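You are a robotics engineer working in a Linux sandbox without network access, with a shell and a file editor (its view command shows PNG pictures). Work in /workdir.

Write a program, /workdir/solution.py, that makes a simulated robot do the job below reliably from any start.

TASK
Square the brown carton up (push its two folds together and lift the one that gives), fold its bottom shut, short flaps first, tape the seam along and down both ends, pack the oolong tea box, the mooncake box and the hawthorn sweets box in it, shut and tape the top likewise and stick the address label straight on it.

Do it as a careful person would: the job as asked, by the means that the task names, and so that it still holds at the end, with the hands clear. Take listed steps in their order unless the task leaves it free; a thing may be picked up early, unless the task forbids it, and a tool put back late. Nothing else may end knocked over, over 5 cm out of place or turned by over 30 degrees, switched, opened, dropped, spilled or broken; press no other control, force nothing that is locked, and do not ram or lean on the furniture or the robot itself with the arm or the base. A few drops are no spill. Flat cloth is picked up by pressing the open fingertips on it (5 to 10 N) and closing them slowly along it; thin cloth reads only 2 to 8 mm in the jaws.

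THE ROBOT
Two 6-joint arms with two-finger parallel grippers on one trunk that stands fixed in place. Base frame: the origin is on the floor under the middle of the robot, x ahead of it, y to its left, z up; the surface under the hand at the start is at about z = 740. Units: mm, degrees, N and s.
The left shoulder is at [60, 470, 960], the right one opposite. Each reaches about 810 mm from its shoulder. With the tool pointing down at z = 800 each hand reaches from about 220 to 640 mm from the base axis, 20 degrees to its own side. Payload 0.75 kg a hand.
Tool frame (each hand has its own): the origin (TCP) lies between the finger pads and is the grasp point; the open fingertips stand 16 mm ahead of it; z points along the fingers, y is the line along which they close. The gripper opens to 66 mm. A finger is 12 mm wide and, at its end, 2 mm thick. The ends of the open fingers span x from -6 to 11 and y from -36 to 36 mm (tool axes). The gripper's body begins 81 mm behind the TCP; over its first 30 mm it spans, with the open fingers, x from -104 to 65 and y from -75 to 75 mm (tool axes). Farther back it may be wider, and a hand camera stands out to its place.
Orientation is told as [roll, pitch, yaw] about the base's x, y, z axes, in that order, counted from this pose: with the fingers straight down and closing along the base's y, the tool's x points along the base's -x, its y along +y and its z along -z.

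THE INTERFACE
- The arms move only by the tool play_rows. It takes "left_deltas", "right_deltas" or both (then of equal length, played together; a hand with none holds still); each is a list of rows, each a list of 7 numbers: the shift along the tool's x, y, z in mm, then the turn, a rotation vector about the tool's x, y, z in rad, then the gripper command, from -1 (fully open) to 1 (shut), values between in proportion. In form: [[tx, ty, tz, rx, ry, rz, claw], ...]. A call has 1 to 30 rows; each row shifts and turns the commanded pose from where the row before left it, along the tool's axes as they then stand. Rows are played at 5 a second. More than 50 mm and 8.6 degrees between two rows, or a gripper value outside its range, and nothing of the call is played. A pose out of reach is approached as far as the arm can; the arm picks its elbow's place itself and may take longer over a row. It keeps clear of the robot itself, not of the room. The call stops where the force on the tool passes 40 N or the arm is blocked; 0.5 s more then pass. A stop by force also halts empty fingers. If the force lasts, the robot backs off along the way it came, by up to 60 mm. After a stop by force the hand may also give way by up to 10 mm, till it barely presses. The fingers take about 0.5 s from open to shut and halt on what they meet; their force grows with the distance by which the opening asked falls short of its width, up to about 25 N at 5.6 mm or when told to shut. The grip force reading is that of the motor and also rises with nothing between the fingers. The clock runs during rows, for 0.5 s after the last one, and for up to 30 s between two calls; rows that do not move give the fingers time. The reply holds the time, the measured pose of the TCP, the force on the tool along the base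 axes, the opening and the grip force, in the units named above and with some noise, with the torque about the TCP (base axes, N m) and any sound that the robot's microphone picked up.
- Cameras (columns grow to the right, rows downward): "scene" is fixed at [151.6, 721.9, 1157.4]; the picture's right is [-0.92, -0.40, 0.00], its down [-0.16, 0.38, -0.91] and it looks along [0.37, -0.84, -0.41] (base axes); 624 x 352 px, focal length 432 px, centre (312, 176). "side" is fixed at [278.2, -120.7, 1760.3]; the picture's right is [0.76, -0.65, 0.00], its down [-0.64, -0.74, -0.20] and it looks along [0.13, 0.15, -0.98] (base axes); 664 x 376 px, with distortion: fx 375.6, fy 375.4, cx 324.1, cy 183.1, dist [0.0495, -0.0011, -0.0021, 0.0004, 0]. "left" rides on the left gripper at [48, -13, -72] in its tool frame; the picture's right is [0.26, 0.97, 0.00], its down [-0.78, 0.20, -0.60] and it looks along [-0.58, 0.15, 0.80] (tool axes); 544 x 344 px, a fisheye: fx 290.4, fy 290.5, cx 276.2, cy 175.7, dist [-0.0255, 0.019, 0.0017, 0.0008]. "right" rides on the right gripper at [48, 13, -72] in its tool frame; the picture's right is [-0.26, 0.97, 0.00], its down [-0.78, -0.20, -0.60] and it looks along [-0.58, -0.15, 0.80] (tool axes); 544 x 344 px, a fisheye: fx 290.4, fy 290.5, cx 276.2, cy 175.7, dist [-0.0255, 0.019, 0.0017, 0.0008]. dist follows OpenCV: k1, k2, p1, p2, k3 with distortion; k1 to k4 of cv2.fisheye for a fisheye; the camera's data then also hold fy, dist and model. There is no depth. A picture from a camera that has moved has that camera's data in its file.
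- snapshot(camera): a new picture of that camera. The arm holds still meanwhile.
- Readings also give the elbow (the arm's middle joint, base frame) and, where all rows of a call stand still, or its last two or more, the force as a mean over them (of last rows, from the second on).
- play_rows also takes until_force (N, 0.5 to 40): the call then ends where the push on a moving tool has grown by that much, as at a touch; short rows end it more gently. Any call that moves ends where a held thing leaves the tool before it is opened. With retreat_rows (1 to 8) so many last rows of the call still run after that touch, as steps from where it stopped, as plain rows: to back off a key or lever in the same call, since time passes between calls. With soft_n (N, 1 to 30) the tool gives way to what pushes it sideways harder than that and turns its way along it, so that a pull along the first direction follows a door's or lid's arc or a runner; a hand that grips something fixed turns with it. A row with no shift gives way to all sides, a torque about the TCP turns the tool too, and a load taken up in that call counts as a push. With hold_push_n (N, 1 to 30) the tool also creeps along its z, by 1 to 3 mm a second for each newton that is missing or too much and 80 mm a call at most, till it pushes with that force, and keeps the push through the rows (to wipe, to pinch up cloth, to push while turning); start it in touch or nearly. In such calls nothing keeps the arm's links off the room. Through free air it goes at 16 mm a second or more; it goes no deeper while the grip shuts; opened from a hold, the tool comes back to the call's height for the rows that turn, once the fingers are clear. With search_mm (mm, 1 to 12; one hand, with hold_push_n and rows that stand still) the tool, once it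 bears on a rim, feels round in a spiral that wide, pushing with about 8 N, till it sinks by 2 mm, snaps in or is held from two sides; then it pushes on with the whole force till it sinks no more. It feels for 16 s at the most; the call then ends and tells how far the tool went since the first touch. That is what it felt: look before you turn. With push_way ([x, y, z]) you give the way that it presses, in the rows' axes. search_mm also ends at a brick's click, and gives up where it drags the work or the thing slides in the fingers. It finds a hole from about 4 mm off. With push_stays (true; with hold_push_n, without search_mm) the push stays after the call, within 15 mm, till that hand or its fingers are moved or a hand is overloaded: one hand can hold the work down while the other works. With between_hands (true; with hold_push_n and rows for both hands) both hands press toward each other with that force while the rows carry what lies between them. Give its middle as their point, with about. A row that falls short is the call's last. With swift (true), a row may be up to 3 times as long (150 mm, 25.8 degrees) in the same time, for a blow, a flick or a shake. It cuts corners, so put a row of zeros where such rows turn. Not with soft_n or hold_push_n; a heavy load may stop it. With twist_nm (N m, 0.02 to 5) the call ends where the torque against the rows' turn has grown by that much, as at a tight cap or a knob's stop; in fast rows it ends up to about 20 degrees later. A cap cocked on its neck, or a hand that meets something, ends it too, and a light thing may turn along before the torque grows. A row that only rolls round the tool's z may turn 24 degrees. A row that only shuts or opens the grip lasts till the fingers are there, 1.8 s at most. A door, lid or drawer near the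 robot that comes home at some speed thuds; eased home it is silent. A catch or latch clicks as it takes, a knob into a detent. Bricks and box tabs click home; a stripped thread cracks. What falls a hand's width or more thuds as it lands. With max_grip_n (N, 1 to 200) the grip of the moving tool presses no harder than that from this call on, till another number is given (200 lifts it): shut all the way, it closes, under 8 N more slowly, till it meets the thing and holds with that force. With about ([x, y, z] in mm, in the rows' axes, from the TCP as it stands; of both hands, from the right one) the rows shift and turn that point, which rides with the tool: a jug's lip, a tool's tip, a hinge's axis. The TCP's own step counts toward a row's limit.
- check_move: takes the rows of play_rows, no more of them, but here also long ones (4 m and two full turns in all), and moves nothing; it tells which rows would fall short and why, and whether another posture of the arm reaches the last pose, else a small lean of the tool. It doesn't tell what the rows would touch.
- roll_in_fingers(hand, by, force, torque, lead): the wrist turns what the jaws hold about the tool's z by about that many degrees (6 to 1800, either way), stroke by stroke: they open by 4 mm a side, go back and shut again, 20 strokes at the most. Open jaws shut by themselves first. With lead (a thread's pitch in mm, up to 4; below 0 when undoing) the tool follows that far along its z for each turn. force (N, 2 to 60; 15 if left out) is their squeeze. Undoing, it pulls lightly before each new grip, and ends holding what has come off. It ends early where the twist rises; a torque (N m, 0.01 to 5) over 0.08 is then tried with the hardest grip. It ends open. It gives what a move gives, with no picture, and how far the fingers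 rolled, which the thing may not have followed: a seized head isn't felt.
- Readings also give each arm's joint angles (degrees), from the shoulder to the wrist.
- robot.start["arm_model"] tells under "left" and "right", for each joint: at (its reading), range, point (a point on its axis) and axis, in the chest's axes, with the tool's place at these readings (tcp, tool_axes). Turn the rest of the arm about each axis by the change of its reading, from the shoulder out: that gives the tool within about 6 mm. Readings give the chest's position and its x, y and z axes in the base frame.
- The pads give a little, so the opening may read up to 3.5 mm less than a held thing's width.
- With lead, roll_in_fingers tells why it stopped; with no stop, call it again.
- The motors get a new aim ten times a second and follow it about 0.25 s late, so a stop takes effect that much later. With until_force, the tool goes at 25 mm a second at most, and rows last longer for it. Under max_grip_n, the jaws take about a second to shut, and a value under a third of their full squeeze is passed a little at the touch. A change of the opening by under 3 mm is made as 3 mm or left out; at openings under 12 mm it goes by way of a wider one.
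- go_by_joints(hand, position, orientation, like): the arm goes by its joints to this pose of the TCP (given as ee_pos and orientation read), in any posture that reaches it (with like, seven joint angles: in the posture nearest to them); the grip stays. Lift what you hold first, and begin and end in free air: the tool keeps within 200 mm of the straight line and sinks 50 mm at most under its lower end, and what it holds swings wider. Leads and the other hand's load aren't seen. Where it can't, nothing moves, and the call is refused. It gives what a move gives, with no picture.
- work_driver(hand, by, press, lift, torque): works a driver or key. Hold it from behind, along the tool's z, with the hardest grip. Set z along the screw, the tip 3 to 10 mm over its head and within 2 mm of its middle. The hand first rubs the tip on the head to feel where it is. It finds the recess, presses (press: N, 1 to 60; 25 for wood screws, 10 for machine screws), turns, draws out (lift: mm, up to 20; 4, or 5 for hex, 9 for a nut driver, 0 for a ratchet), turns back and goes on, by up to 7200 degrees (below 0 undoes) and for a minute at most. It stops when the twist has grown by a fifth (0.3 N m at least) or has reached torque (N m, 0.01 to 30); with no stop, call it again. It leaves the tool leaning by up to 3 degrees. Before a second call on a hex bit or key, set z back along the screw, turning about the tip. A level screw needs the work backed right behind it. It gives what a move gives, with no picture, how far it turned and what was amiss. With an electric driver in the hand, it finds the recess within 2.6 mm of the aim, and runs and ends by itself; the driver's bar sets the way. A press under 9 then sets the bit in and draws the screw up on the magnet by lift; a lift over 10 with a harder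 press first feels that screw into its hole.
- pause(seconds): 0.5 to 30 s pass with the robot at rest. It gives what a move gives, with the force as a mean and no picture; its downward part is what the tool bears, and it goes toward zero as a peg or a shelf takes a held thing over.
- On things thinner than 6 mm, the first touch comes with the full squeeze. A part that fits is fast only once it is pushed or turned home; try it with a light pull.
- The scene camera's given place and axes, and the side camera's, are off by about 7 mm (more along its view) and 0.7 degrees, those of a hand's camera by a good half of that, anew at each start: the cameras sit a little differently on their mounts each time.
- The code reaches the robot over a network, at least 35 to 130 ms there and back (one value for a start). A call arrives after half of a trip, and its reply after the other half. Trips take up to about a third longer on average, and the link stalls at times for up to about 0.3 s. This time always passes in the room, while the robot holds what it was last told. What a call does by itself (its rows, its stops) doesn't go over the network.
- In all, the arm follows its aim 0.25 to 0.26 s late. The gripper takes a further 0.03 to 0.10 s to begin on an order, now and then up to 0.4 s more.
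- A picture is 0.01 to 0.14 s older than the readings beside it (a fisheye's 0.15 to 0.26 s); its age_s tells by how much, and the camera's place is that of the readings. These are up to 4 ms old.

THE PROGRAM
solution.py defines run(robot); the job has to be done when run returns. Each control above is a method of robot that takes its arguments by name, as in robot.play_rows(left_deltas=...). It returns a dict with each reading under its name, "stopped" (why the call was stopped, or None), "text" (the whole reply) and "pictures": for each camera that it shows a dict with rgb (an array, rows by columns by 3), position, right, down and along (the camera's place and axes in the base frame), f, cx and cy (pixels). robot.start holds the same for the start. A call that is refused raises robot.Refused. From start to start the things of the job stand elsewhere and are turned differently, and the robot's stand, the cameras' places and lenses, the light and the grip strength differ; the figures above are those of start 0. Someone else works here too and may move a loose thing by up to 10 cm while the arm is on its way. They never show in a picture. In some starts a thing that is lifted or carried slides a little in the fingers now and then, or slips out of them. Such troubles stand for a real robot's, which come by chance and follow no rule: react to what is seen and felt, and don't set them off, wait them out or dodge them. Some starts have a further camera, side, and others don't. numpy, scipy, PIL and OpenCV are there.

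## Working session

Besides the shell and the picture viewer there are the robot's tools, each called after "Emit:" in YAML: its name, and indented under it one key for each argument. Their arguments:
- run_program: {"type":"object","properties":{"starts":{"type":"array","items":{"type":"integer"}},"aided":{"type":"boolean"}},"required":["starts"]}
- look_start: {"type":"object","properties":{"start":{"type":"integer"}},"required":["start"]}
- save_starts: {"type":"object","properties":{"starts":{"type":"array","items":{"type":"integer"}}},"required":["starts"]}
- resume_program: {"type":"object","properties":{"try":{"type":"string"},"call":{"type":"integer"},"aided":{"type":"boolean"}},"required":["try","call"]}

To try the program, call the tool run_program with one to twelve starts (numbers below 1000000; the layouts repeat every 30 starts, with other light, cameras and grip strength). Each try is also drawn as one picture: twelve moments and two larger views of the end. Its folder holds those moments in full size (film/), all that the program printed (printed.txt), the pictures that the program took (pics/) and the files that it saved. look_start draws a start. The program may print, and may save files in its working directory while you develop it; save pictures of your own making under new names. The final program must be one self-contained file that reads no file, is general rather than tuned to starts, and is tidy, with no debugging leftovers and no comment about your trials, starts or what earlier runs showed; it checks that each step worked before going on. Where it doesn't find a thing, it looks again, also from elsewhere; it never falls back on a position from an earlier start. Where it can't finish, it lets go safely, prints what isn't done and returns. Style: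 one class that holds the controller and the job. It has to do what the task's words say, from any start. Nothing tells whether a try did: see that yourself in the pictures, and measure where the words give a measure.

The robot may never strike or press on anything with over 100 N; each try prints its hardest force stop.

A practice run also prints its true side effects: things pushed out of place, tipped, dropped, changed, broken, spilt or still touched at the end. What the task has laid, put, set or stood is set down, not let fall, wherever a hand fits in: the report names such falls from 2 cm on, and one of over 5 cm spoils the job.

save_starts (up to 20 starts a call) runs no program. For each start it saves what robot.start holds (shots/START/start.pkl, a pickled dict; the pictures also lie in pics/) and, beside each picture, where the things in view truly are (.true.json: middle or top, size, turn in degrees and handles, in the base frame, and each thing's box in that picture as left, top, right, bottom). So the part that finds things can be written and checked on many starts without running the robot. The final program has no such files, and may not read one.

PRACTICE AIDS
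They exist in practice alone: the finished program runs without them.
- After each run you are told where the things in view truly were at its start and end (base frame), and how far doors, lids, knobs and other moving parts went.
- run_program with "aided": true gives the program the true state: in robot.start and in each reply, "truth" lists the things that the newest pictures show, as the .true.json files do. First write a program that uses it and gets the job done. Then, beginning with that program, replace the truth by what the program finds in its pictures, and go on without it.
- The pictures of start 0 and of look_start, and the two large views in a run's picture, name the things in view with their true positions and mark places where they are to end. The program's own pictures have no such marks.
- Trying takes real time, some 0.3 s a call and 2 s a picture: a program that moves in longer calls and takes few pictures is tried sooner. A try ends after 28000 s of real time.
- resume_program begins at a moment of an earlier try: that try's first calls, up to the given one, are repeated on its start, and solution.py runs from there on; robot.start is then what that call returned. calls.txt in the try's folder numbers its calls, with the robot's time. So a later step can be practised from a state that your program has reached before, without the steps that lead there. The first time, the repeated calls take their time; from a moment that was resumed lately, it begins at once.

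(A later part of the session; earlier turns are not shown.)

```bash
cd /workdir; cat dev/src/00_base.py dev/src/30_core.py
```

```text
"""Makes up a brown carton, packs three boxes in it, tapes it shut and labels it.

Lengths are in mm, angles in degrees, forces in N. Places are in the base frame. The pose of a
thing on the table is (x, y, heading). The pose of a hand is the TCP and a matrix whose columns
are the tool's axes.
"""
import itertools
import re
from functools import partial

import cv2
import numpy as np
from scipy.ndimage import distance_transform_edt, gaussian_filter1d, map_coordinates
from scipy.optimize import least_squares
from scipy.spatial.transform import Rotation


# ---------------------------------------------------------------------------------- geometry

def vec(*values):
    return np.array(values, float)


AHEAD, LEFTWARD, UP = np.eye(3)
TABLE = 740.0


def norm(v):
    return np.linalg.norm(v, axis=-1)


def unit(v):
    return v / norm(v)


def cos(angle):
    return np.cos(np.radians(angle))


def sin(angle):
    return np.sin(np.radians(angle))


def wrap(angle, period=360):
    return (angle + period / 2) % period - period / 2


def heading(angle):
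    return vec(cos(angle), sin(angle), 0)


def bearing(v):
    return np.degrees(np.arctan2(v[1], v[0]))


def turn(axis, angle=1.0):
    """The rotation by angle times the length of axis."""
    return cv2.Rodrigues(np.radians(angle) * np.asarray(axis, float))[0]


def turn_of(matrix):
    """The rotation vector of a matrix."""
    return np.degrees(Rotation.from_matrix(matrix).as_rotvec())


def frame(along, closing):
    """Tool axes with the fingers pointing one way and closing as nearly as can be another."""
    z = unit(along)
    y = unit(closing - z * (z @ closing))
    return np.column_stack([np.cross(y, z), y, z])


def placed(points, pose):
    """Points of a thing, given in its own axes from the table top, in the base frame."""
    return points @ turn(UP, pose[2]).T + (pose[0], pose[1], TABLE)


def aim(place=None, axes=None, claw=None, push=None):
    """A waypoint of a hand. What is left out stays as it was; push is the force to exert."""
    given = {'place': place, 'axes': axes, 'claw': claw, 'push': push}
    return {key: value for key, value in given.items() if value is not None}


def tip_aim(place, axes, claw=None, push=None, corner=0):
    """A waypoint given by the fingertips: by their middle, or by a corner along the tool's x."""
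    return aim(place - axes @ vec(6 * corner, 0, 16), axes, claw, push)


def opening(width):
    return 1 - width / 33


# -------------------------------------------------------------------------------------- arms
# The six joints of either arm are counted in the left arm's sense.

HANDS = LEFT, RIGHT = 'left', 'right'
SIDE = {LEFT: 1, RIGHT: -1}
SHOULDER = {LEFT: vec(60, 470, 960), RIGHT: vec(60, -470, 960)}
JOINT_SENSE = {LEFT: np.ones(6), RIGHT: vec(-1, 1, 1, -1, 1, -1)}
UPPER_ARM, FOREARM, HAND_LENGTH, ELBOW_SET = 305.94, 300.0, 200.0, 11.31
JOINT_LOW, JOINT_HIGH = vec(-175, -104, 2, -175, -105, -175), vec(175, 70, 178, 175, 126, 175)
JOINT_STIFFNESS = vec(2.3, 4.6, 4.5, 1.5, 2.5, 1.0)  # N m per degree
JOINT_FRICTION = vec(.18, .85, .42, .2, .25, .28)  # degrees by which a joint trails its command
TOOL_DOWN = np.diag([-1.0, 1.0, -1.0])
OPEN, SHUT = -1.0, 1.0
NO_PUSH = np.zeros(3)


def links(hand, q):
    """The elbow, the wrist, and the frames of the waist, the forearm, the wrist and the tool."""
    waist = turn(UP, -q[0])
    elbow = SHOULDER[hand] + UPPER_ARM * waist @ vec(sin(q[1] + ELBOW_SET), 0, cos(q[1] + ELBOW_SET))
    forearm = waist @ turn(LEFTWARD, q[1] + q[2] - 90) @ turn(AHEAD, -q[3])
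    flange = forearm @ turn(LEFTWARD, q[4]) @ turn(AHEAD, -q[5])
    return elbow, elbow + FOREARM * forearm[:, 0], waist, forearm, flange[:, ::-1] * (-1, 1, 1)


def forward(hand, q):
    _, wrist, _, _, axes = links(hand, q)
    return wrist + HAND_LENGTH * axes[:, 2], axes


def inverse(hand, place, axes, near=None):
    """Joint angles for a pose: nearest to near, or else with the wrist bent down.

    A pose that is too far away gives the outstretched arm, which is outside the joints' range.
    """
    wrist = place - HAND_LENGTH * axes[:, 2] - SHOULDER[hand]
    span = norm(wrist)
    lift = np.degrees(np.arctan2(wrist[2], norm(wrist[:2])) + np.arccos(np.clip(
        (UPPER_ARM ** 2 + span ** 2 - FOREARM ** 2) / (2 * UPPER_ARM * span), -1, 1)))
    bend = np.degrees(np.arccos(np.clip(
        (span ** 2 - UPPER_ARM ** 2 - FOREARM ** 2) / (2 * UPPER_ARM * FOREARM), -1, 1)))
    forearm = turn(UP, bearing(wrist)) @ turn(LEFTWARD, bend - lift)
    m = forearm.T @ (axes * (-1, 1, 1))[:, ::-1]
    q = vec(-bearing(wrist), 90 - lift - ELBOW_SET, bend + ELBOW_SET, -bearing((-m[2, 0], m[1, 0])),
            np.degrees(np.arccos(np.clip(m[0, 0], -1, 1))), -bearing((m[0, 2], m[0, 1])))
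    if near is None:
        return q
    flipped = q * (1, 1, 1, 1, -1, 1) + (0, 0, 0, 180, 0, 180)
    return near + min(wrap(q - near), wrap(flipped - near), key=lambda step: np.abs(step).sum())


def joint_margin(q):
    """How far a posture is from the joints' limits and from the outstretched arm."""
    return min((q - JOINT_LOW).min(), (JOINT_HIGH - q).min(), q[2] - ELBOW_SET - 12)


def jacobian(hand, q, point):
    """The shift of a point of the tool frame (m per radian) by each joint, one row a joint."""
    elbow, wrist, waist, forearm, axes = links(hand, q)
    pivots = np.array([SHOULDER[hand], SHOULDER[hand], elbow, wrist, wrist, wrist])
    ways = np.array([-UP, waist[:, 1], waist[:, 1], -forearm[:, 0], forearm[:, 1], -axes[:, 2]])
    return np.cross(ways, wrist + axes @ (point + (0, 0, HAND_LENGTH)) - pivots) / 1000


def reaches(hand, waypoint, margin=4):
    """Whether a waypoint lies within the joints' range, away from the straight wrist."""
    q = inverse(hand, waypoint['place'], waypoint['axes'])
    return joint_margin(q) > margin and q[4] > 8


def facing(angle, tilt, roll=0):
    """Tool axes with the fingers tilted from straight down toward a heading, the camera behind them.

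    With roll the wrist also leans to the left of that heading.
    """
    return turn(UP, angle) @ turn(AHEAD, -roll) @ turn(LEFTWARD, -tilt) @ TOOL_DOWN


def sag(hand, q):
    """The degrees by which the arm's own weight bends its joints."""
    elbow, wrist = links(hand, q)[:2]
    outward = heading(-q[0])
    return vec(0, (elbow + 2 * wrist - 3 * SHOULDER[hand]) @ outward / 920, (wrist - elbow) @ outward / 750, 0, 0, 0)


def camera_mount(hand):
    """The place and the axes (right, down, along) of a hand's camera in the tool frame."""
    axes = turn(UP, -15 * SIDE[hand]) @ turn(LEFTWARD, -36.5) @ turn(UP, 90)
    return vec(48, -13 * SIDE[hand], -72), axes


def viewing(hand, eye, target, downward):
    """The waypoint that has the hand's camera at eye, with the target above the fingers."""
    offset, mount = camera_mount(hand)
    along = unit(target - eye)
    right = unit(np.cross(downward, along))
    axes = np.column_stack([right, np.cross(along, right), along]) @ turn(AHEAD, -12) @ mount.T
    return aim(eye - axes @ offset, axes)


# ----------------------------------------------------------------------------------- the job

FINGERTIPS = vec(0, 0, 16)
FAST, BRISK, SLOW, CREEP = 200, 120, 70, 40  # mm/s
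# Pairs of waypoints for looking: at the carton, at each hand's side of the table, and from elsewhere.
REST, OVERVIEW, *ELSEWHERE = (
    {hand: viewing(hand, vec(x, y * SIDE[hand], z), vec(at_x, at_y * SIDE[hand], at_z), UP) for hand in HANDS}
    for x, y, z, at_x, at_y, at_z in [(300, 320, 1110, 390, 0, 820), (290, 320, 1140, 440, 310, 740),
                                      (460, 240, 1150, 420, 60, 780), (260, 170, 1150, 420, 120, 780),
                                      (420, 460, 1150, 440, 250, 760), (270, 330, 1120, 330, 440, 740)])
HOVER = 110
BOX_GRIP, GUN_WEIGHT, TOP_PRESS, SQUEEZE = 10, 5, 10, 14
TAPE_DROP, HOLD_AT, ON_END = 66, 64, 103 + ROLLER_RADIUS
PACKING_TILT, PACKING_ROLL = 4, 9
SHELF_FRONT, SHELF_HEIGHT = 192, 95
PARKING = {LEFT: vec(420, 300), RIGHT: vec(380, -330)}
SQUARING_POSE = vec(420, 45, -90)
STANDING_POSE = vec(370, 70, 80)
WORK_POSE = vec(352, 45, 46)
ROLLING_POSE = vec(393, -8, 11)
PACKING_POSE = {LEFT: vec(370, 50, 60), RIGHT: vec(365, -35, 55)}
GUN_LANDING = vec(410, 410, 10, *ON_PLATE)
LABEL_ASIDE = -12
ROLLING_POSTURE = vec(68, 5, 140, 45, -27, -30)
LABEL_POSTURE = vec(-40, 20, 120, -45, -55, 115)
# Where the hand cameras look at the flat carton from (y to the hand's own side), and their roll.
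SURVEY = {LEFT: [(350, 450, 1090, 120), (470, 480, 1000, 30), (300, 230, 1040, 30),
                 (260, 290, 1060, -50), (540, 240, 1060, -80), (350, 420, 1050, -130)],
          RIGHT: [(300, 470, 1090, 80), (530, 320, 970, 60), (270, 220, 1110, 70),
                  (300, 130, 1050, -90), (510, 90, 1080, -90), (320, 440, 1100, -110)]}


class Packer:
    """The controller of both arms, and the job."""

    def __init__(self, robot):
        self.robot = robot
        self.reading = robot.start
        self.fixed_cameras = [name for name in robot.start['pictures'] if name not in HANDS]
        self.table_tone = {}
        self.mount_error = {name: np.zeros(6) for name in robot.start['pictures']}
        self.joint_error = {hand: np.zeros(6) for hand in HANDS}
        self.goal = {hand: aim(claw=OPEN) for hand in HANDS}
        self.command, self.slack, self.trim = {}, {}, {}
        self.contact = {hand: FINGERTIPS for hand in HANDS}
        self.adrift = set()
        self.table_top = self.furniture = self.gun_home = None
        self.things, self.packed = {}, {}
        self.level = self.gun_grip = self.held_box = self.stop_reason = None
        self.attempt = self.rips = self.bad_strips = self.tape_aside = 0
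        for hand in HANDS:
            self.stay(hand)

    # ------------------------------------------------------------------------------- moving

    def read_joints(self, hand):
        axes = Rotation.from_euler('xyz', self.reading[hand + '_orientation'], degrees=True).as_matrix()
        near = np.delete(self.reading[hand + '_joint angles'], 2) * JOINT_SENSE[hand]
        return inverse(hand, vec(*self.reading[hand + '_ee_pos']), axes @ TOOL_DOWN, near)

    def joints(self, hand):
        return self.read_joints(hand) + self.joint_error[hand]

    def pose(self, hand):
        return forward(hand, self.joints(hand))

    def lag(self, hand):
        """How far the hand is from where it was sent."""
        return self.pose(hand)[0] - self.goal[hand]['place']

    def width(self, hand):
        return self.reading[hand + '_width']

    def stay(self, hand):
        """Takes the place where the hand has come to rest as its goal."""
        self.goal[hand] = {**self.goal[hand], **aim(*self.pose(hand), push=NO_PUSH), 'q': self.joints(hand)}
        self.command[hand] = forward(hand, self.read_joints(hand))
        self.slack[hand], self.trim[hand] = np.zeros(6), np.zeros(6)
        self.adrift.add(hand)

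    def row_to(self, hand, goal):
        """The row that leads to a goal, allowing for the joints' errors, friction and softness."""
        q = goal['q']
        self.slack[hand] = np.clip(self.slack[hand] + 3 * (q - self.goal[hand]['q']), -JOINT_FRICTION, JOINT_FRICTION)
        torque = jacobian(hand, q, self.contact[hand]) @ goal['push']
        if hand == LEFT and self.gun_grip is not None:
            torque += jacobian(hand, q, self.gun_grip[0]) @ UP * GUN_WEIGHT
        bend = torque / JOINT_STIFFNESS - sag(hand, q)
        place, axes = forward(hand, q - self.joint_error[hand] + self.slack[hand] + self.trim[hand] + bend)
        old_place, old_axes = self.command[hand]
        step = np.r_[(place - old_place) @ old_axes, turn_of(old_axes.T @ axes)]
        step /= max(1, norm(step[:3]) / 49, norm(step[3:]) / 8.4)
        self.goal[hand], self.command[hand] = goal, (old_place + old_axes @ step[:3], old_axes @ turn(step[3:]))
        return [*step[:3].tolist(), *np.radians(step[3:]).tolist(), float(goal['claw'])]

    def move(self, paths, speed=BRISK, rest=0, **options):
        """Plays {hand: waypoints} in straight lines, then rest still rows. False if it was stopped."""
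        goals = {hand: [self.goal[hand]] for hand in paths}
        for waypoints in zip(*paths.values()):
            legs = {hand: (goals[hand][-1], {**goals[hand][-1], **point}) for hand, point in zip(paths, waypoints)}
            count = int(np.ceil(max(max(norm(b['place'] - a['place']) * 5 / min(speed, 170),
                                        norm(turn_of(b['axes'] @ a['axes'].T)) / min(7, speed / 16),
                                        norm(b['push'] - a['push']) / 3, 1) for a, b in legs.values())))
            for hand, (a, b) in legs.items():
                swing = turn_of(b['axes'] @ a['axes'].T)
                for part in np.arange(1, count + 1) / count:
                    place, push = (a[key] + part * (b[key] - a[key]) for key in ('place', 'push'))
                    axes = turn(swing, part) @ a['axes']
                    q = inverse(hand, place, axes, goals[hand][-1]['q'])
                    if joint_margin(q) < 0:
                        raise RuntimeError(f'the {hand} hand does not reach {place.round()}')
                    goals[hand].append({**aim(place, axes, b['claw'], push), 'q': q})
        goals = {hand: path[1:] + path[-1:] * rest for hand, path in goals.items()}
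        for first in range(0, len(next(iter(goals.values()))), 30):
            rows = {hand + '_deltas': [self.row_to(hand, goal) for goal in path[first:first + 30]]
                    for hand, path in goals.items()}
            self.reading = self.robot.play_rows(**rows, **options)
            self.rips += len(re.findall(r'\brip\b', self.reading['text']))
            if self.reading['stopped'] or 'out of reach' in self.reading['text']:
                self.take_stop(paths)
                return False
        return True

    def take_stop(self, moving):
        """A stop leaves both hands where they are. One that was only holding something down presses again."""
        reason = self.reading['stopped'] or 'out of reach'
        holding = {hand: [goal] for hand, goal in self.goal.items()
                   if hand not in moving and hand + ' hand' not in reason and goal['push'].any()}
        for hand in HANDS:
            self.stay(hand)
        if holding:
            self.move(holding, CREEP)
        self.stop_reason = reason

    def go(self, paths, speed=BRISK, rest=0, **options):
        """As move, on a way where nothing ought to stop the hands."""
        if not self.move(paths, speed, rest, **options):
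            raise RuntimeError(f'the arm was stopped ({self.stop_reason})')

    def shifted(self, hand, shift, **changes):
        return aim(self.goal[hand]['place'] + shift, **changes)

    def settle(self, *hands, within=1.2):
        """Trims the commands till hands in free air are at their goals."""
        for _ in range(3):
            off = [hand for hand in hands if norm(self.lag(hand)) > within]
            if not off:
                return
            for hand in off:
                error = np.clip(self.goal[hand]['q'] - self.joints(hand), -1.5, 1.5)
                self.trim[hand] = self.trim[hand] + error
                self.slack[hand] = np.where(np.abs(error) > .07, np.sign(error) * JOINT_FRICTION, self.slack[hand])
            self.go({hand: [aim()] for hand in off}, rest=1)

    def bear(self, pushes, depth=25):
        """Creeps hands on till they exert these forces: {hand: force}. False if they sink past a depth."""
        def sunk(since):
            return max((self.pose(hand)[0] - since[hand]) @ unit(push) for hand, push in pushes.items())

        start = {hand: self.pose(hand)[0] for hand in pushes}
        while sunk(start) < depth:
            before = {hand: self.pose(hand)[0] for hand in pushes}
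            self.move({hand: [self.shifted(hand, unit(push) * (self.lag(hand) @ unit(push)), push=push)]
                       for hand, push in pushes.items()}, CREEP, rest=1)
            if sunk(before) < .7:
                return True
        return False

    def by_joints(self, hand, q):
        """Lets the robot take a hand to a posture, which also makes its command known exactly."""
        read = q - self.joint_error[hand]
        place, axes = forward(hand, read)
        angles = Rotation.from_matrix(axes @ TOOL_DOWN).as_euler('xyz', degrees=True)
        self.reading = self.robot.go_by_joints(hand=hand, position=place.tolist(), orientation=angles.tolist(),
                                               like=np.insert(read * JOINT_SENSE[hand], 2, 0).tolist())
        if self.reading['stopped']:
            self.take_stop((hand,))
            raise RuntimeError(f'the arm was stopped ({self.stop_reason})')
        self.stay(hand)
        self.goal[hand].update(aim(*forward(hand, q)), q=q)
        self.command[hand] = place, axes
        self.adrift.discard(hand)

    def travel(self, targets, rest=0):
        """Swings hands by their joints from one pose in free air to another: {hand: waypoint}."""
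        ends = {}
        for hand, target in targets.items():
            ends[hand] = inverse(hand, target['place'], target['axes'])
            if self.goal[hand]['q'][4] < 0:
                self.by_joints(hand, ends[hand])
            elif hand in self.adrift or norm(self.lag(hand)) > 15:
                self.by_joints(hand, self.goal[hand]['q'])
            self.trim[hand] = np.zeros(6)
        for count in itertools.count(1):
            paths = {hand: [forward(hand, q) for q in np.linspace(self.goal[hand]['q'], end, count + 1)]
                     for hand, end in ends.items()}
            if all(norm(b[0] - a[0]) < 34 and np.trace(a[1].T @ b[1]) > 1 + 2 * cos(7)
                   for path in paths.values() for a, b in zip(path, path[1:])):
                break
        self.go({hand: [{**targets[hand], **aim(*pose)} for pose in path[1:]] for hand, path in paths.items()},
                FAST, rest)

    def retire(self, *hands):
        """Takes hands from free air to their resting places, where they look at the carton."""
        self.travel({hand: {**REST[hand], 'claw': OPEN, 'push': NO_PUSH} for hand in hands}, rest=2)

    def wait(self, seconds):
        self.reading = self.robot.pause(seconds=seconds)

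    # ------------------------------------------------------------------------------- seeing

    def look(self, *cameras):
        """New views from these cameras."""
        views = []
        for name in cameras:
            view = dict(self.robot.snapshot(camera=name)['pictures'][name], camera=name)
            view['told'] = vec(*view['position']), np.column_stack([view['right'], view['down'], view['along']])
            if name in HANDS:
                view['q'] = self.read_joints(name)
                place, axes = forward(name, view['q'])
                view['told'] = (view['told'][0] - place) @ axes, axes.T @ view['told'][1]
            self.place_camera(view)
            self.table_tone[name] = sort_colours(view, self.table_tone.get(name))
            views.append(view)
        return views

    def place_camera(self, view):
        """Puts a view's camera where the calibration says that it truly is."""
        name = view['camera']
        error = self.mount_error[name]
        view['eye'], view['axes'] = view['told'][0] + error[3:], turn(error[:3]) @ view['told'][1]
        if name in HANDS:
            place, axes = forward(name, view['q'] + self.joint_error[name])
            view['eye'], view['axes'] = place + axes @ view['eye'], axes @ view['axes']

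    def find_flat(self, views):
        """The flat carton. The slots between its upper flaps tell its ends apart."""
        pose, score = search([(FLAT, share(views, 8, CARTON_COLOURS))], range(0, 180, 4))
        if score < .5:
            return None
        pose, _ = fit(lambda v: placed(FLAT, v), pose, (20, 20, 8), views, CARTON_COLOURS)
        darkness = []
        for end in (-1, 1):
            strip = placed(corners(np.arange(10, 51, 2) * end, np.r_[-110:-60:5, 65:115:5], (9,)), pose)
            dips = []
            for view in views:
                pixels = project(view, strip)
                light = lookup(view['light'][..., 0], pixels, np.nan, order=1).reshape(21, 2, -1).mean(2)
                card = np.isin(lookup(view['colour'], pixels, DARK), CARTON_COLOURS).reshape(21, 2, -1).mean((0, 2))
                dips += list((1 - light.min(0) / np.median(light, 0))[card > .75])
            darkness.append(np.nanmean([0, *dips]))
        if darkness[1] > darkness[0]:
            pose[2] += 180
        pose, support = fit(lambda v: placed(FLAT, v), pose, (20, 20, 8), views, CARTON_COLOURS, (5, 3))
        return (FLAT, vec(*pose[:2], wrap(pose[2] + 90) - 90)) if support > .2 else None

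    def look_from(self, post, hands=HANDS):
        """Takes hands from free air to a post, open, and returns views from them and the fixed cameras."""
        self.travel({hand: {**post[hand], 'claw': OPEN, 'push': NO_PUSH} for hand in hands}, rest=2)
        return self.look(*hands, *self.fixed_cameras)

    def insist(self, finder, name, hands=HANDS):
        """What a finder makes of new views. If it finds nothing, the hands look from elsewhere."""
        for post in [REST, OVERVIEW][::1 if name == 'carton' else -1] + ELSEWHERE:
            found = finder(self.look_from(post, hands))
            if found is not None:
                return found
        raise RuntimeError(f'the {name} is not to be seen')

    def calibrate(self):
        """Finds the errors of the joints and the cameras from views of the flat carton.

        Returns the views.
        """
        for _ in range(3):
            _, rough = self.insist(self.find_flat, 'carton')
            target = vec(np.clip(rough[0], 370, 480), np.clip(rough[1], 30, 170), TABLE)
            views = []
            for stations in zip(*SURVEY.values()):
                targets = {}
                for hand, (x, y, z, roll) in zip(SURVEY, stations):
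                    eye = vec(x, y * SIDE[hand], z)
                    targets[hand] = viewing(hand, eye, target, turn(unit(target - eye), roll * SIDE[hand]) @ AHEAD)
                self.travel(targets, rest=2)
                views += self.look(*HANDS)
            views += self.look_from(OVERVIEW) + self.look_from(REST)
            if self.adjust(views, [(FLAT, CARTON_COLOURS, rough)], (40, 24, 12, 6, 3, 3)) > .7:
                return views
        raise RuntimeError('the cameras do not agree with one another')

    def adjust(self, views, marks, reaches):
        """Fits the errors to views of marks (shape, colours, pose). Returns the share of the edges that agrees."""
        names = list(self.mount_error)
        before = dict(self.joint_error)
        shapes, palette, poses = zip(*marks)
        spreads = [vec(1.2, .5, .5, 3, .8, 2)] * 2 + [vec(.5, .5, .5, 3, 3, 3) * (1 if name in HANDS else 2) for name in names]

        def shapes_of(values):
            places, errors = np.split(values, [3 * len(marks)])
            errors = errors.reshape(-1, 6)
            self.joint_error, self.mount_error = dict(zip(HANDS, errors)), dict(zip(names, errors[2:]))
            for view in views:
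                self.place_camera(view)
            return [placed(shape, pose) for shape, pose in zip(shapes, places.reshape(-1, 3))]

        guess = np.concatenate([*poses, *self.joint_error.values(), *self.mount_error.values()])
        spread = np.concatenate([(20, 20, 5)] * len(marks) + spreads)
        _, support = fit_together(shapes_of, guess, spread, views, palette, reaches)
        for hand in HANDS:
            q = self.goal[hand]['q'] + self.joint_error[hand] - before[hand]
            self.goal[hand] = {**self.goal[hand], **aim(*forward(hand, q)), 'q': q}
        return support
```

```bash
cd /workdir; cat dev/src/40_table.py dev/src/20_things.py
```

```text
    # ---------------------------------------------------------------------------- the table

    def survey(self):
        """Calibrates, finds the things, and maps what else stands on the table."""
        views = self.calibrate()
        for name, finder in self.finders().items():
            self.things[name] = finder(views[12:]) or self.insist(finder, name)
        marks = [(FLAT, CARTON_COLOURS, self.things['carton'][1]), (LABEL, (WHITE,), self.things['feeder'][1]),
                 *((self.things[name][0], BOXES[name][:1], self.things[name][1]) for name in BOXES)]
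        self.adjust(views, marks, (12, 6, 3, 3))
        for name, finder in self.finders().items():
            self.things[name] = finder(views[12:]) or self.things[name]
        known = np.any([footprint(placed(*thing), 10) for thing in self.things.values()], 0)
        self.table_top = cv2.medianBlur(np.uint8((share(views, 0, (TABLE_TOP,)) > .2) | known), 5) > 0
        behind = room(self.table_top | (PLAN[..., 0] < 500))
        self.furniture = np.where(behind > 0, np.minimum(20 + 1.4 * behind, 270), 0)
        self.furniture[PLAN[..., 0] < SHELF_FRONT] = SHELF_HEIGHT

    def finders(self):
        """For each thing, what turns views into its (shape, pose), or into None."""
        return {'carton': self.find_flat, 'gun': self.find_gun, 'feeder': self.find_feeder,
                **{name: lambda views, name=name: self.find_box(name, views) for name in BOXES}}

    def find_gun(self, views):
        """The tape gun. The three values of its pose are followed by those of the way it lies."""
        allowed = (PLAN[..., 1] > 0) & ~footprint(placed(*self.things['carton']), 30)
        found = []
        for lie in GUN_LIES:
            red, tape = gun_parts(lie)
            parts = [(part, share(views, np.percentile(part[..., 2], 70) - 2, colours))
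                     for group, colours in ((red, (RED,)), (tape, (RED, TAPE, YELLOW))) for part in group]
            pose, score = search(parts, range(0, 360, 6), allowed)
            pose, support = fit(lambda v: placed(np.concatenate(red), v), pose, (15, 15, 8), views, (RED,), NEARBY)
            if score > (.4 if lie == ON_PLATE else .48) and support > .5:
                found.append((score + support, lying_gun(GUN_BULK, lie), vec(*pose, *lie)))
                if lie == ON_PLATE and score + support > 1.35:
                    break
        return max(found, key=lambda entry: entry[0])[1:] if found else None

    def find_feeder(self, views):
        parts = [(LABEL, share(views, 75, (WHITE,))), (FEEDER, share(views, 60, (WHITE, GREY, DARK)))]
        pose, score = search(parts, range(-90, 90, 5), room(share(views, 0, (TABLE_TOP,)) > .5) < 70)
        pose, support = fit(lambda v: placed(LABEL, v), pose, (15, 15, 10), views, (WHITE,), NEARBY)
        return (np.concatenate([LABEL, FEEDER]), pose) if score > .5 and support > .5 else None

    def find_box(self, name, views):
        """A box on the table, lying flat or, after a fall, on another face."""
        colour, (length, width, height) = BOXES[name]
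        allowed = ~footprint(placed(*self.things['gun']), 10)
        found = []
        for size in (length, width, height), (length, height, width), (width, height, length):
            shape = box_shape(size)
            pose, score = search([(shape, share(views, .8 * size[2], (colour,)))], range(0, 180, 6), allowed)
            clear = showing(views, placed(shape, pose), (colour,))
            pose, support = fit(lambda v: placed(shape, v), pose, (15, 15, 15), clear, (colour,), NEARBY)
            found.append((support - .15 * (size[2] != height), shape, pose) if score > .18 else (0,))
            if found[-1][0] > .75:
                break
        support, *box = max(found, key=lambda entry: entry[0])
        return tuple(box) if support > .5 else None

    def relief(self, *without):
        """The height of what stands on each cell of the plan, with a margin round it."""
        heights = self.furniture
        for name, (shape, pose) in self.things.items():
            if name not in without:
                heights = np.maximum(heights, footprint(placed(shape, pose), 4) * shape[..., 2].max())
        return heights

    def is_clear(self, hand, waypoint, width, relief):
        """Whether a hand reaches a waypoint without meeting anything in a relief."""
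        points = waypoint['place'] + hand_points(width) @ waypoint['axes'].T
        return reaches(hand, waypoint) and (points[:, 2] - TABLE - lookup(relief, cells(points), 0)).min() > 3

    # -------------------------------------------------------------------------------- boxes

    def box_grips(self, name, tilts, sideways=(0,)):
        """The ways to take a box across its width, best first: (hand, point, axes) in its own frame."""
        shape, pose = self.things[name]
        length, width, height = np.ptp(shape, axis=(0, 1))
        relief = self.relief(name)
        grips = []
        for hand, tilt, side, shift, flip in itertools.product(HANDS, tilts, sideways, (0, .25, -.25), (0, 180)):
            axes = facing(flip, tilt, side)
            grip = hand, turn(UP, flip) @ vec(shift * length, 0, height - 2 - abs(tilt) / 5), axes
            if self.can_hold(grip, pose, width, relief):
                roll = inverse(hand, *self.gripping(grip, pose).values())[5]
                cost = abs(tilt) + 2 * abs(side) + 60 * abs(shift) + 60 * (hand == LEFT) + abs(roll) / 50
                grips.append((cost, grip))
        return [grip for _, grip in sorted(grips, key=lambda entry: entry[0])]

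    def gripping(self, grip, pose, lift=0):
        _, point, axes = grip
        return aim(placed(point, pose) + UP * lift, turn(UP, pose[2]) @ axes)

    def can_hold(self, grip, pose, width, relief):
        return all(self.is_clear(grip[0], self.gripping(grip, pose, lift), min(66, width + 14), relief)
                   for lift in (0, HOVER))

    def take_box(self, name, grip):
        """Takes a box and lifts it. False, with the hand open above it, if it moved or slipped."""
        hand, (shape, pose) = grip[0], self.things[name]
        width = np.ptp(shape[..., 1])
        above = self.gripping(grip, pose, HOVER)
        behind = aim(above['place'] + 35 * above['axes'][:, 0], above['axes'])
        self.travel({hand: {**(behind if reaches(hand, behind) else above), 'claw': OPEN}}, rest=2)
        seen, support = fit(lambda v: placed(shape, v), pose, (6, 6, 6), self.look(hand), BOXES[name][:1], NEARBY)
        if support > .65:
            pose = seen
        else:
            self.find_again(name)
            change = self.things[name][1] - pose
            if norm(change[:2]) + abs(wrap(change[2], 180)) > 10:
                return False
            self.travel({hand: above})
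        self.things[name] = shape, pose
        self.go({hand: [self.gripping(grip, pose, 30)]}, rest=1)
        self.settle(hand)
        held = self.move({hand: [self.gripping(grip, pose)]}, CREEP) and self.lag(hand)[2] < 6
        if held:
            self.move({hand: [aim(claw=SHUT)]}, rest=5, max_grip_n=BOX_GRIP)
            held = self.holds(hand, width) and self.move({hand: [self.gripping(grip, pose, HOVER)]})
        if not (held and self.holds(hand, width)):
            self.move({hand: [aim(claw=OPEN), aim(), self.gripping(grip, pose, HOVER)]}, SLOW)
            return False
        self.held_box = name, grip
        return True

    def set_box_down(self, pose):
        """Carries the held box to a pose on the table."""
        name, grip = self.held_box
        hand, shape = grip[0], self.things[name][0]
        self.travel({hand: self.gripping(grip, pose, HOVER)})
        self.go({hand: [self.gripping(grip, pose, 30)]})
        self.go({hand: [self.gripping(grip, pose, 2)]}, CREEP)
        self.things[name] = shape, pose
        self.release(hand, np.ptp(shape[..., 1]), HOVER)

    def holds(self, hand, width, within=5):
        return abs(self.width(hand) - width + 1.3) < within

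    def release(self, hand, width, lift):
        """Rests what the hand holds on what is under it, opens a little and rises."""
        self.bear({hand: -3 * UP})
        self.held_box = None
        self.go({hand: [aim(claw=max(OPEN, opening(width + 10)))]}, rest=2)
        self.go({hand: [self.shifted(hand, 35 * UP, push=NO_PUSH)]}, SLOW)
        self.go({hand: [self.shifted(hand, (lift - 35) * UP)]})

    def find_again(self, name, hands=HANDS):
        self.things[name] = self.insist(self.finders()[name], name, hands)

    def parking(self, name, grip, zone):
        """The best pose outside a zone at which a grip can set a box down and an upright one take it."""
        hand, shape = grip[0], self.things[name][0]
        relief = self.relief(name)
        space = room((relief > 0) | ~self.table_top | zone)
        rim = corners(np.linspace(-1, 1, 5), (-1, 0, 1), (0,)) * np.ptp(shape, axis=(0, 1)) / 2
        poses = corners(np.arange(280, 560, 20), np.arange(100, 580, 20) * SIDE[hand], np.arange(-180, 180, 30))
        free = np.array([lookup(space, cells(placed(rim, pose)), 0).min() for pose in poses])
        cost = norm(poses[:, :2] - PARKING[hand]) - 8 * np.minimum(free, 45)
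        cost += np.abs(wrap(poses[:, 2] - self.things[name][1][2])) / 4
        upright = [(hand, UP * (shape[..., 2].max() - 2), facing(flip, PACKING_TILT)) for flip in (0, 180)]
        for pose in poses[free > 12][np.argsort(cost[free > 12])]:
            if self.can_hold(grip, pose, 60, relief) and any(self.can_hold(way, pose, 60, relief) for way in upright):
                return pose
        return None

    def shift_box(self, name, zone):
        """One try at moving a box out of a zone, to where a hand takes it from straight above."""
        grips = self.box_grips(name, (0, 15, -15, 30, -30, 45, -45), (0, 10, -10))
        if not grips:
            shape, pose = self.things[name]
            hand = LEFT if pose[1] > 0 else RIGHT
            self.draw(name, UP * shape[..., 2].max(), hand, SHOULDER[hand], 60, 4)
            return self.find_again(name)
        for keep_out, grip in itertools.product((zone, False), grips[:4]):
            pose = self.parking(name, grip, keep_out)
            if pose is not None:
                break
        else:
            raise RuntimeError(f'there is no room to set the {name} down')
        if not self.take_box(name, grip):
            return self.find_again(name)
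        self.set_box_down(pose)
        if grip[0] == LEFT:
            self.retire(LEFT)

    def draw(self, name, spot, hand, toward, distance, force):
        """Draws a thing that no grip reaches by the freest way toward a place, under a fingertip on a spot of its top."""
        shape, pose = self.things[name]
        top = placed(spot, pose)
        space = room(self.relief(name) > 12)
        rim = placed(shape, pose).reshape(-1, 3)
        shifts = {veer: distance * heading(bearing(toward[:2] - top[:2]) + veer) for veer in range(-75, 76, 15)}
        veer = max(shifts, key=lambda veer: min(15, lookup(space, cells(rim + shifts[veer]), 0).min()) - abs(veer) / 10)
        self.drag({hand: [top, top + shifts[veer]]}, force)

    def drag(self, tracks, force):
        """Presses shut fingertips on the first points of {hand: points} and draws them along the rest."""
        def touching(hand, point):
            hinge = unit(np.cross(UP, SHOULDER[hand] - point))
            for tilt in range(0, 46, 3):
                waypoint = tip_aim(point + UP * 6 * sin(tilt), turn(hinge, tilt) @ TOOL_DOWN, SHUT)
                if all(reaches(hand, aim(waypoint['place'] + UP * lift, waypoint['axes']), 6) for lift in (0, 80)):
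                    break
            return waypoint

        paths = {hand: [touching(hand, point) for point in points] for hand, points in tracks.items()}
        self.travel({hand: {**path[0], 'place': path[0]['place'] + 80 * UP} for hand, path in paths.items()})
        self.go({hand: [self.shifted(hand, -60 * UP)] for hand in paths})
        self.go({hand: [self.shifted(hand, -17 * UP)] for hand in paths}, CREEP)
        self.bear({hand: -force * UP for hand in paths})
        self.go({hand: [self.shifted(hand, point['place'] - path[0]['place'], axes=point['axes']) for point in path[1:]]
                 for hand, path in paths.items()}, SLOW)
        self.go({hand: [aim(push=NO_PUSH), self.shifted(hand, 80 * UP)] for hand in paths})

    def clear_zone(self, zone):
        """Moves the boxes out of a zone."""
        for attempt in range(12):
            inside = [name for name in BOXES if (footprint(placed(*self.things[name])) & zone).any()]
            if not inside:
                return
            inside.sort(key=lambda name: norm(self.things[name][1][:2] - PARKING[RIGHT]))
            self.shift_box(inside[attempt // 4 % len(inside)], zone)
        raise RuntimeError('a box is in the way')

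    # ---------------------------------------------------------------------- the flat carton

    def plan_slide(self, last):
        """Poses along which the flat carton slides, clear of what must stay, till it can be squared at a heading.

        Returns their cost and the poses.
        """
        start = self.things['carton'][1]
        space = room(self.relief('carton', *BOXES) > 0)
        places = corners(np.arange(320, 520, 10), np.arange(-40, 260, 10))
        angles = np.linspace(start[2], last, 5 + int(abs(start[2] - last) / 7))[1:]

        def crowding(points, angle):
            spots = places[:, None] + (points @ turn(UP, angle).T)[:, :2]
            return 30 * np.maximum(0, 22 - lookup(space, cells(spots), 0).min(1)) ** 2

        steps = norm(places[:, None] - places) ** 2
        cost, parents = norm(places - start[:2]) ** 2, []
        for angle in angles[:-1]:
            total = (cost + crowding(FLAT_RIM, angle))[:, None] + steps
            parents.append(total.argmin(0))
            cost = total.min(0)
        cost += 4 * crowding(SQUARING_ROOM, last) + norm(places - SQUARING_POSE[:2]) ** 2
        path = [cost.argmin()]
        for parent in parents[::-1]:
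            path.insert(0, parent[path[0]])
        cost = cost.min() + 6 * (last - SQUARING_POSE[2]) ** 2 + 30 * abs(last - start[2])
        return cost, np.vstack([start, np.column_stack([places[path], angles])])

    def slide(self, path):
        """Slides the flat carton along a path of poses under two fingertips."""
        spots = corners(np.arange(-150, 151, 10), np.arange(-100, 101, 10), (10,))
        tracks = np.stack([placed(spots, pose) for pose in path], 1)
        costs = {hand: norm(tracks[..., :2] - (380, 100 * SIDE[hand])).max(1) for hand in HANDS}
        apart = (tracks[:, None, :, 1] - tracks[None, :, :, 1]).min(2)
        cost = costs[LEFT][:, None] + 2 * costs[RIGHT] + 20 * np.maximum(0, 175 - apart)
        self.drag(dict(zip(HANDS, tracks[list(np.unravel_index(cost.argmin(), cost.shape))])), 6)

    def lay_out(self):
        """Brings the flat carton to where it can be squared, with the boxes out of the way."""
        for _ in range(8):
            _, path = min(map(self.plan_slide, SQUARING_POSE[2] + np.arange(-14, 8, 7)), key=lambda plan: plan[0])
            zone = np.any([footprint(placed(FLAT, pose), 12) for pose in path[1:]], 0)
            zone |= footprint(placed(FINGER_LANE, path[-1]), 12) | (norm(PLAN - WORK_POSE[:2]) < 200)
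            self.clear_zone(zone)
            views = self.look_from(REST)
            moved = False
            for name, finder in self.finders().items():
                before = self.things[name][1]
                self.things[name] = finder(views) or self.things[name]
                moved |= norm(self.things[name][1][:2] - before[:2]) > 15
            if moved:
                continue
            if norm(path[-1, :2] - path[0, :2]) < 18 and abs(path[-1, 2] - path[0, 2]) < 6:
                return
            self.slide(path[np.abs(path[:, 2] - path[0, 2]) < 56])
            self.find_again('carton')
        raise RuntimeError('the flat carton does not come into place')

# ------------------------------------------------------------------------------------ things

# The flat carton, about its middle. The fold that gives is at +x, the bottom flaps are at -y.
FLAT = np.concatenate([block((-170, -30), (-47, 47), (0, 8)), block((-166.5, -33.5), (-117, 117), (4, 8)),
                       block((-30, 170), (-51, 51), (0, 12)), block((-26.5, 166.5), (-121, 121), (9, 12)),
                       block((-166.5, 26.5), (-121, 121), (0, 3))])
FLAT_RIM = np.concatenate([corners(np.linspace(-170, 170, 15), (-121, 121), (0,)),
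                           corners((-170, 170), np.linspace(-121, 121, 11), (0,))])
FINGER_LANE = block((-215, 260), (-45, 45), (0, 1))
SQUARING_ROOM = np.concatenate([FLAT_RIM, corners((-240, -205), (-25, 0, 25), (0,)),
                                corners((200, 235, 270), (-70, 0, 70), (0,)),
                                corners((300,), (-25, 25), (0,))])
LONG_HINGE, SHORT_HINGE = 51, 47  # from the middle of the walls
ON_FLAPS, ON_BOTTOM = LONG_HINGE + 70, LONG_HINGE + 3  # heights of that middle over the table
PIVOT = 24  # from that middle toward the open end
STRAIGHT, FOLDED = (0, 0, 0, 0), (90, 90, 90, 90)
BOXES = {'mooncake box': (RED, (110, 56, 36)), 'hawthorn sweets box': (YELLOW, (85, 45, 32)),
         'oolong tea box': (GREEN, (105, 54, 40))}
# Where each box goes: along the carton, and how far above its floor. The last lies on the other two.
PACKED_AT = {'oolong tea box': (30, 0), 'mooncake box': (-30, 0), 'hawthorn sweets box': (0, 40)}
FLOOR = 6
# The tape gun's x runs from the handle toward the roller, and its z away from its side plate.
GUN_HANDLE = block((-153, -27), (-29, -9), (-17, 17))
GUN_HUB, GUN_ROLL = disc(vec(35.5, 8, 25), 37), disc(vec(35.5, 8, 24), 55)
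GUN_BULK = np.concatenate([GUN_HANDLE, GUN_ROLL, block((80, 154), (-63, -5), (-29, 29))])
GUN_ROLLER, ROLLER_RADIUS = vec(141.5, -50.5, 0), 10
GUN_HOLD, GUN_TAIL, GUN_PIVOT, HANDLE_WIDTH = vec(-50, -19, -7), vec(-132, -19, 0), vec(-46, -19, -13), 23
GUN_DROOP = 46  # by which it is let swing down in the fingers
# The ways in which it can lie: its roll, its pitch and the height of its middle.
ON_PLATE, PLATE_UP, ON_BACK, ON_BELLY = GUN_LIES = (0, 0, 29), (180, 3, 25), (-90, 22, 49), (90, 6, 45)
# The label's x runs from its free end into the feeder.
LABEL = block((-57, 57), (-38, 38), (74.5, 75))
FEEDER = block((-34, 84), (-60, 60), (0, 75))


def box_shape(size):
    return block((-size[0] / 2, size[0] / 2), (-size[1] / 2, size[1] / 2), (0, size[2]))


def carton_shape(upper, lower, corner=90):
    """The opened carton about its middle, with its long walls along x and its flaps at both ends of z.

    upper and lower are the flaps' inward angles at the walls toward -y, +x, +y and -x.
    """
    slant = 70 * heading(corner)
    posts = [-100 * AHEAD - slant, 100 * AHEAD - slant, 100 * AHEAD + slant, -100 * AHEAD + slant]
    parts = []
    for i, post in enumerate(posts):
        side = posts[(i + 1) % 4] - post
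        hinge = SHORT_HINGE if i % 2 else LONG_HINGE
        panels = [block((0, 3), (0, norm(side)), (-hinge, hinge))]
        for end, angle in (1, upper[i]), (-1, lower[i]):
            flap = block((0, 3), (3.5, norm(side) - 3.5), sorted((0, 70 * end)))
            panels.append(flap @ turn(LEFTWARD, angle * end) + UP * hinge * end)
        parts.append(np.concatenate(panels) @ [np.cross(unit(side), UP), unit(side), UP] + post)
    return np.concatenate(parts)


def lying_carton(corner, far=STRAIGHT):
    """The carton on a long wall, about that wall's middle, with open flaps toward -y."""
    return (carton_shape(STRAIGHT, far, corner) + 70 * heading(corner)) @ turn(AHEAD, 90).T + 3 * UP


def standing_carton(level, upper):
    """The carton on end, with its middle at the level ON_FLAPS or ON_BOTTOM."""
    return carton_shape(upper, STRAIGHT if level == ON_FLAPS else FOLDED) + UP * level


def pivot_height(rolled):
    """The height of the point by which the carton is squeezed, when rolled so far off its open flaps."""
    return 103 * sin(rolled) + max((ON_FLAPS - PIVOT) * cos(rolled), -(ON_BOTTOM + PIVOT) * cos(rolled))


def rolled_carton(rolled):
    """The carton with its bottom shut, about that point."""
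    return (carton_shape(FOLDED, STRAIGHT) + UP * PIVOT) @ turn(LEFTWARD, -rolled).T + UP * pivot_height(rolled)


def lying_gun(points, lie):
    roll, pitch, height = lie
    return points @ (turn(LEFTWARD, -pitch) @ turn(AHEAD, roll)).T + UP * height


def gun_parts(lie):
    """What shows from above of a gun that lies so: its red parts, and its tape."""
    if lie == ON_PLATE:
        red, tape = [GUN_HANDLE, GUN_HUB], [GUN_ROLL]
    elif lie == PLATE_UP:
        red, tape = [np.minimum(GUN_HANDLE, (-42, 99, 99))], [GUN_ROLL[:6, ::-1] * (1, 1, -1)]
    else:
        red, tape = [GUN_HANDLE], [block((-15, 86), (-32, 48), (-24, 24)), block((105, 150), (-55, -45), (-24, 24))]
    return [lying_gun(part, lie) for part in red], [lying_gun(part, lie) for part in tape]


def gun_axes(lean):
    """The axes of the gun on its roller, travelling along x with its handle leaning that way."""
    return turn(LEFTWARD, lean) @ np.column_stack([-UP, -AHEAD, LEFTWARD])


def hand_points(width):
    """Points on the surface of a hand in the tool frame, with its fingers so far open."""
    fingers = [corners((-6 - .34 * back, 6 + .34 * back), vec(-1, 1) * (width / 2 + 2 + .32 * back), (16 - back,))
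               for back in (0, 16, 36, 56, 76)]
    return np.concatenate([*fingers, corners((-22, 22), (-75, -38, 0, 38, 75), (-81, -112)),
                           corners((45, 65), (-30, 0, 30), (-82, -103)),
                           corners((-65, -92, -120), (-30, 30), (-110, -150)),
                           corners((-35, 35), (-35, 35), (-150, -195, -235))])
```

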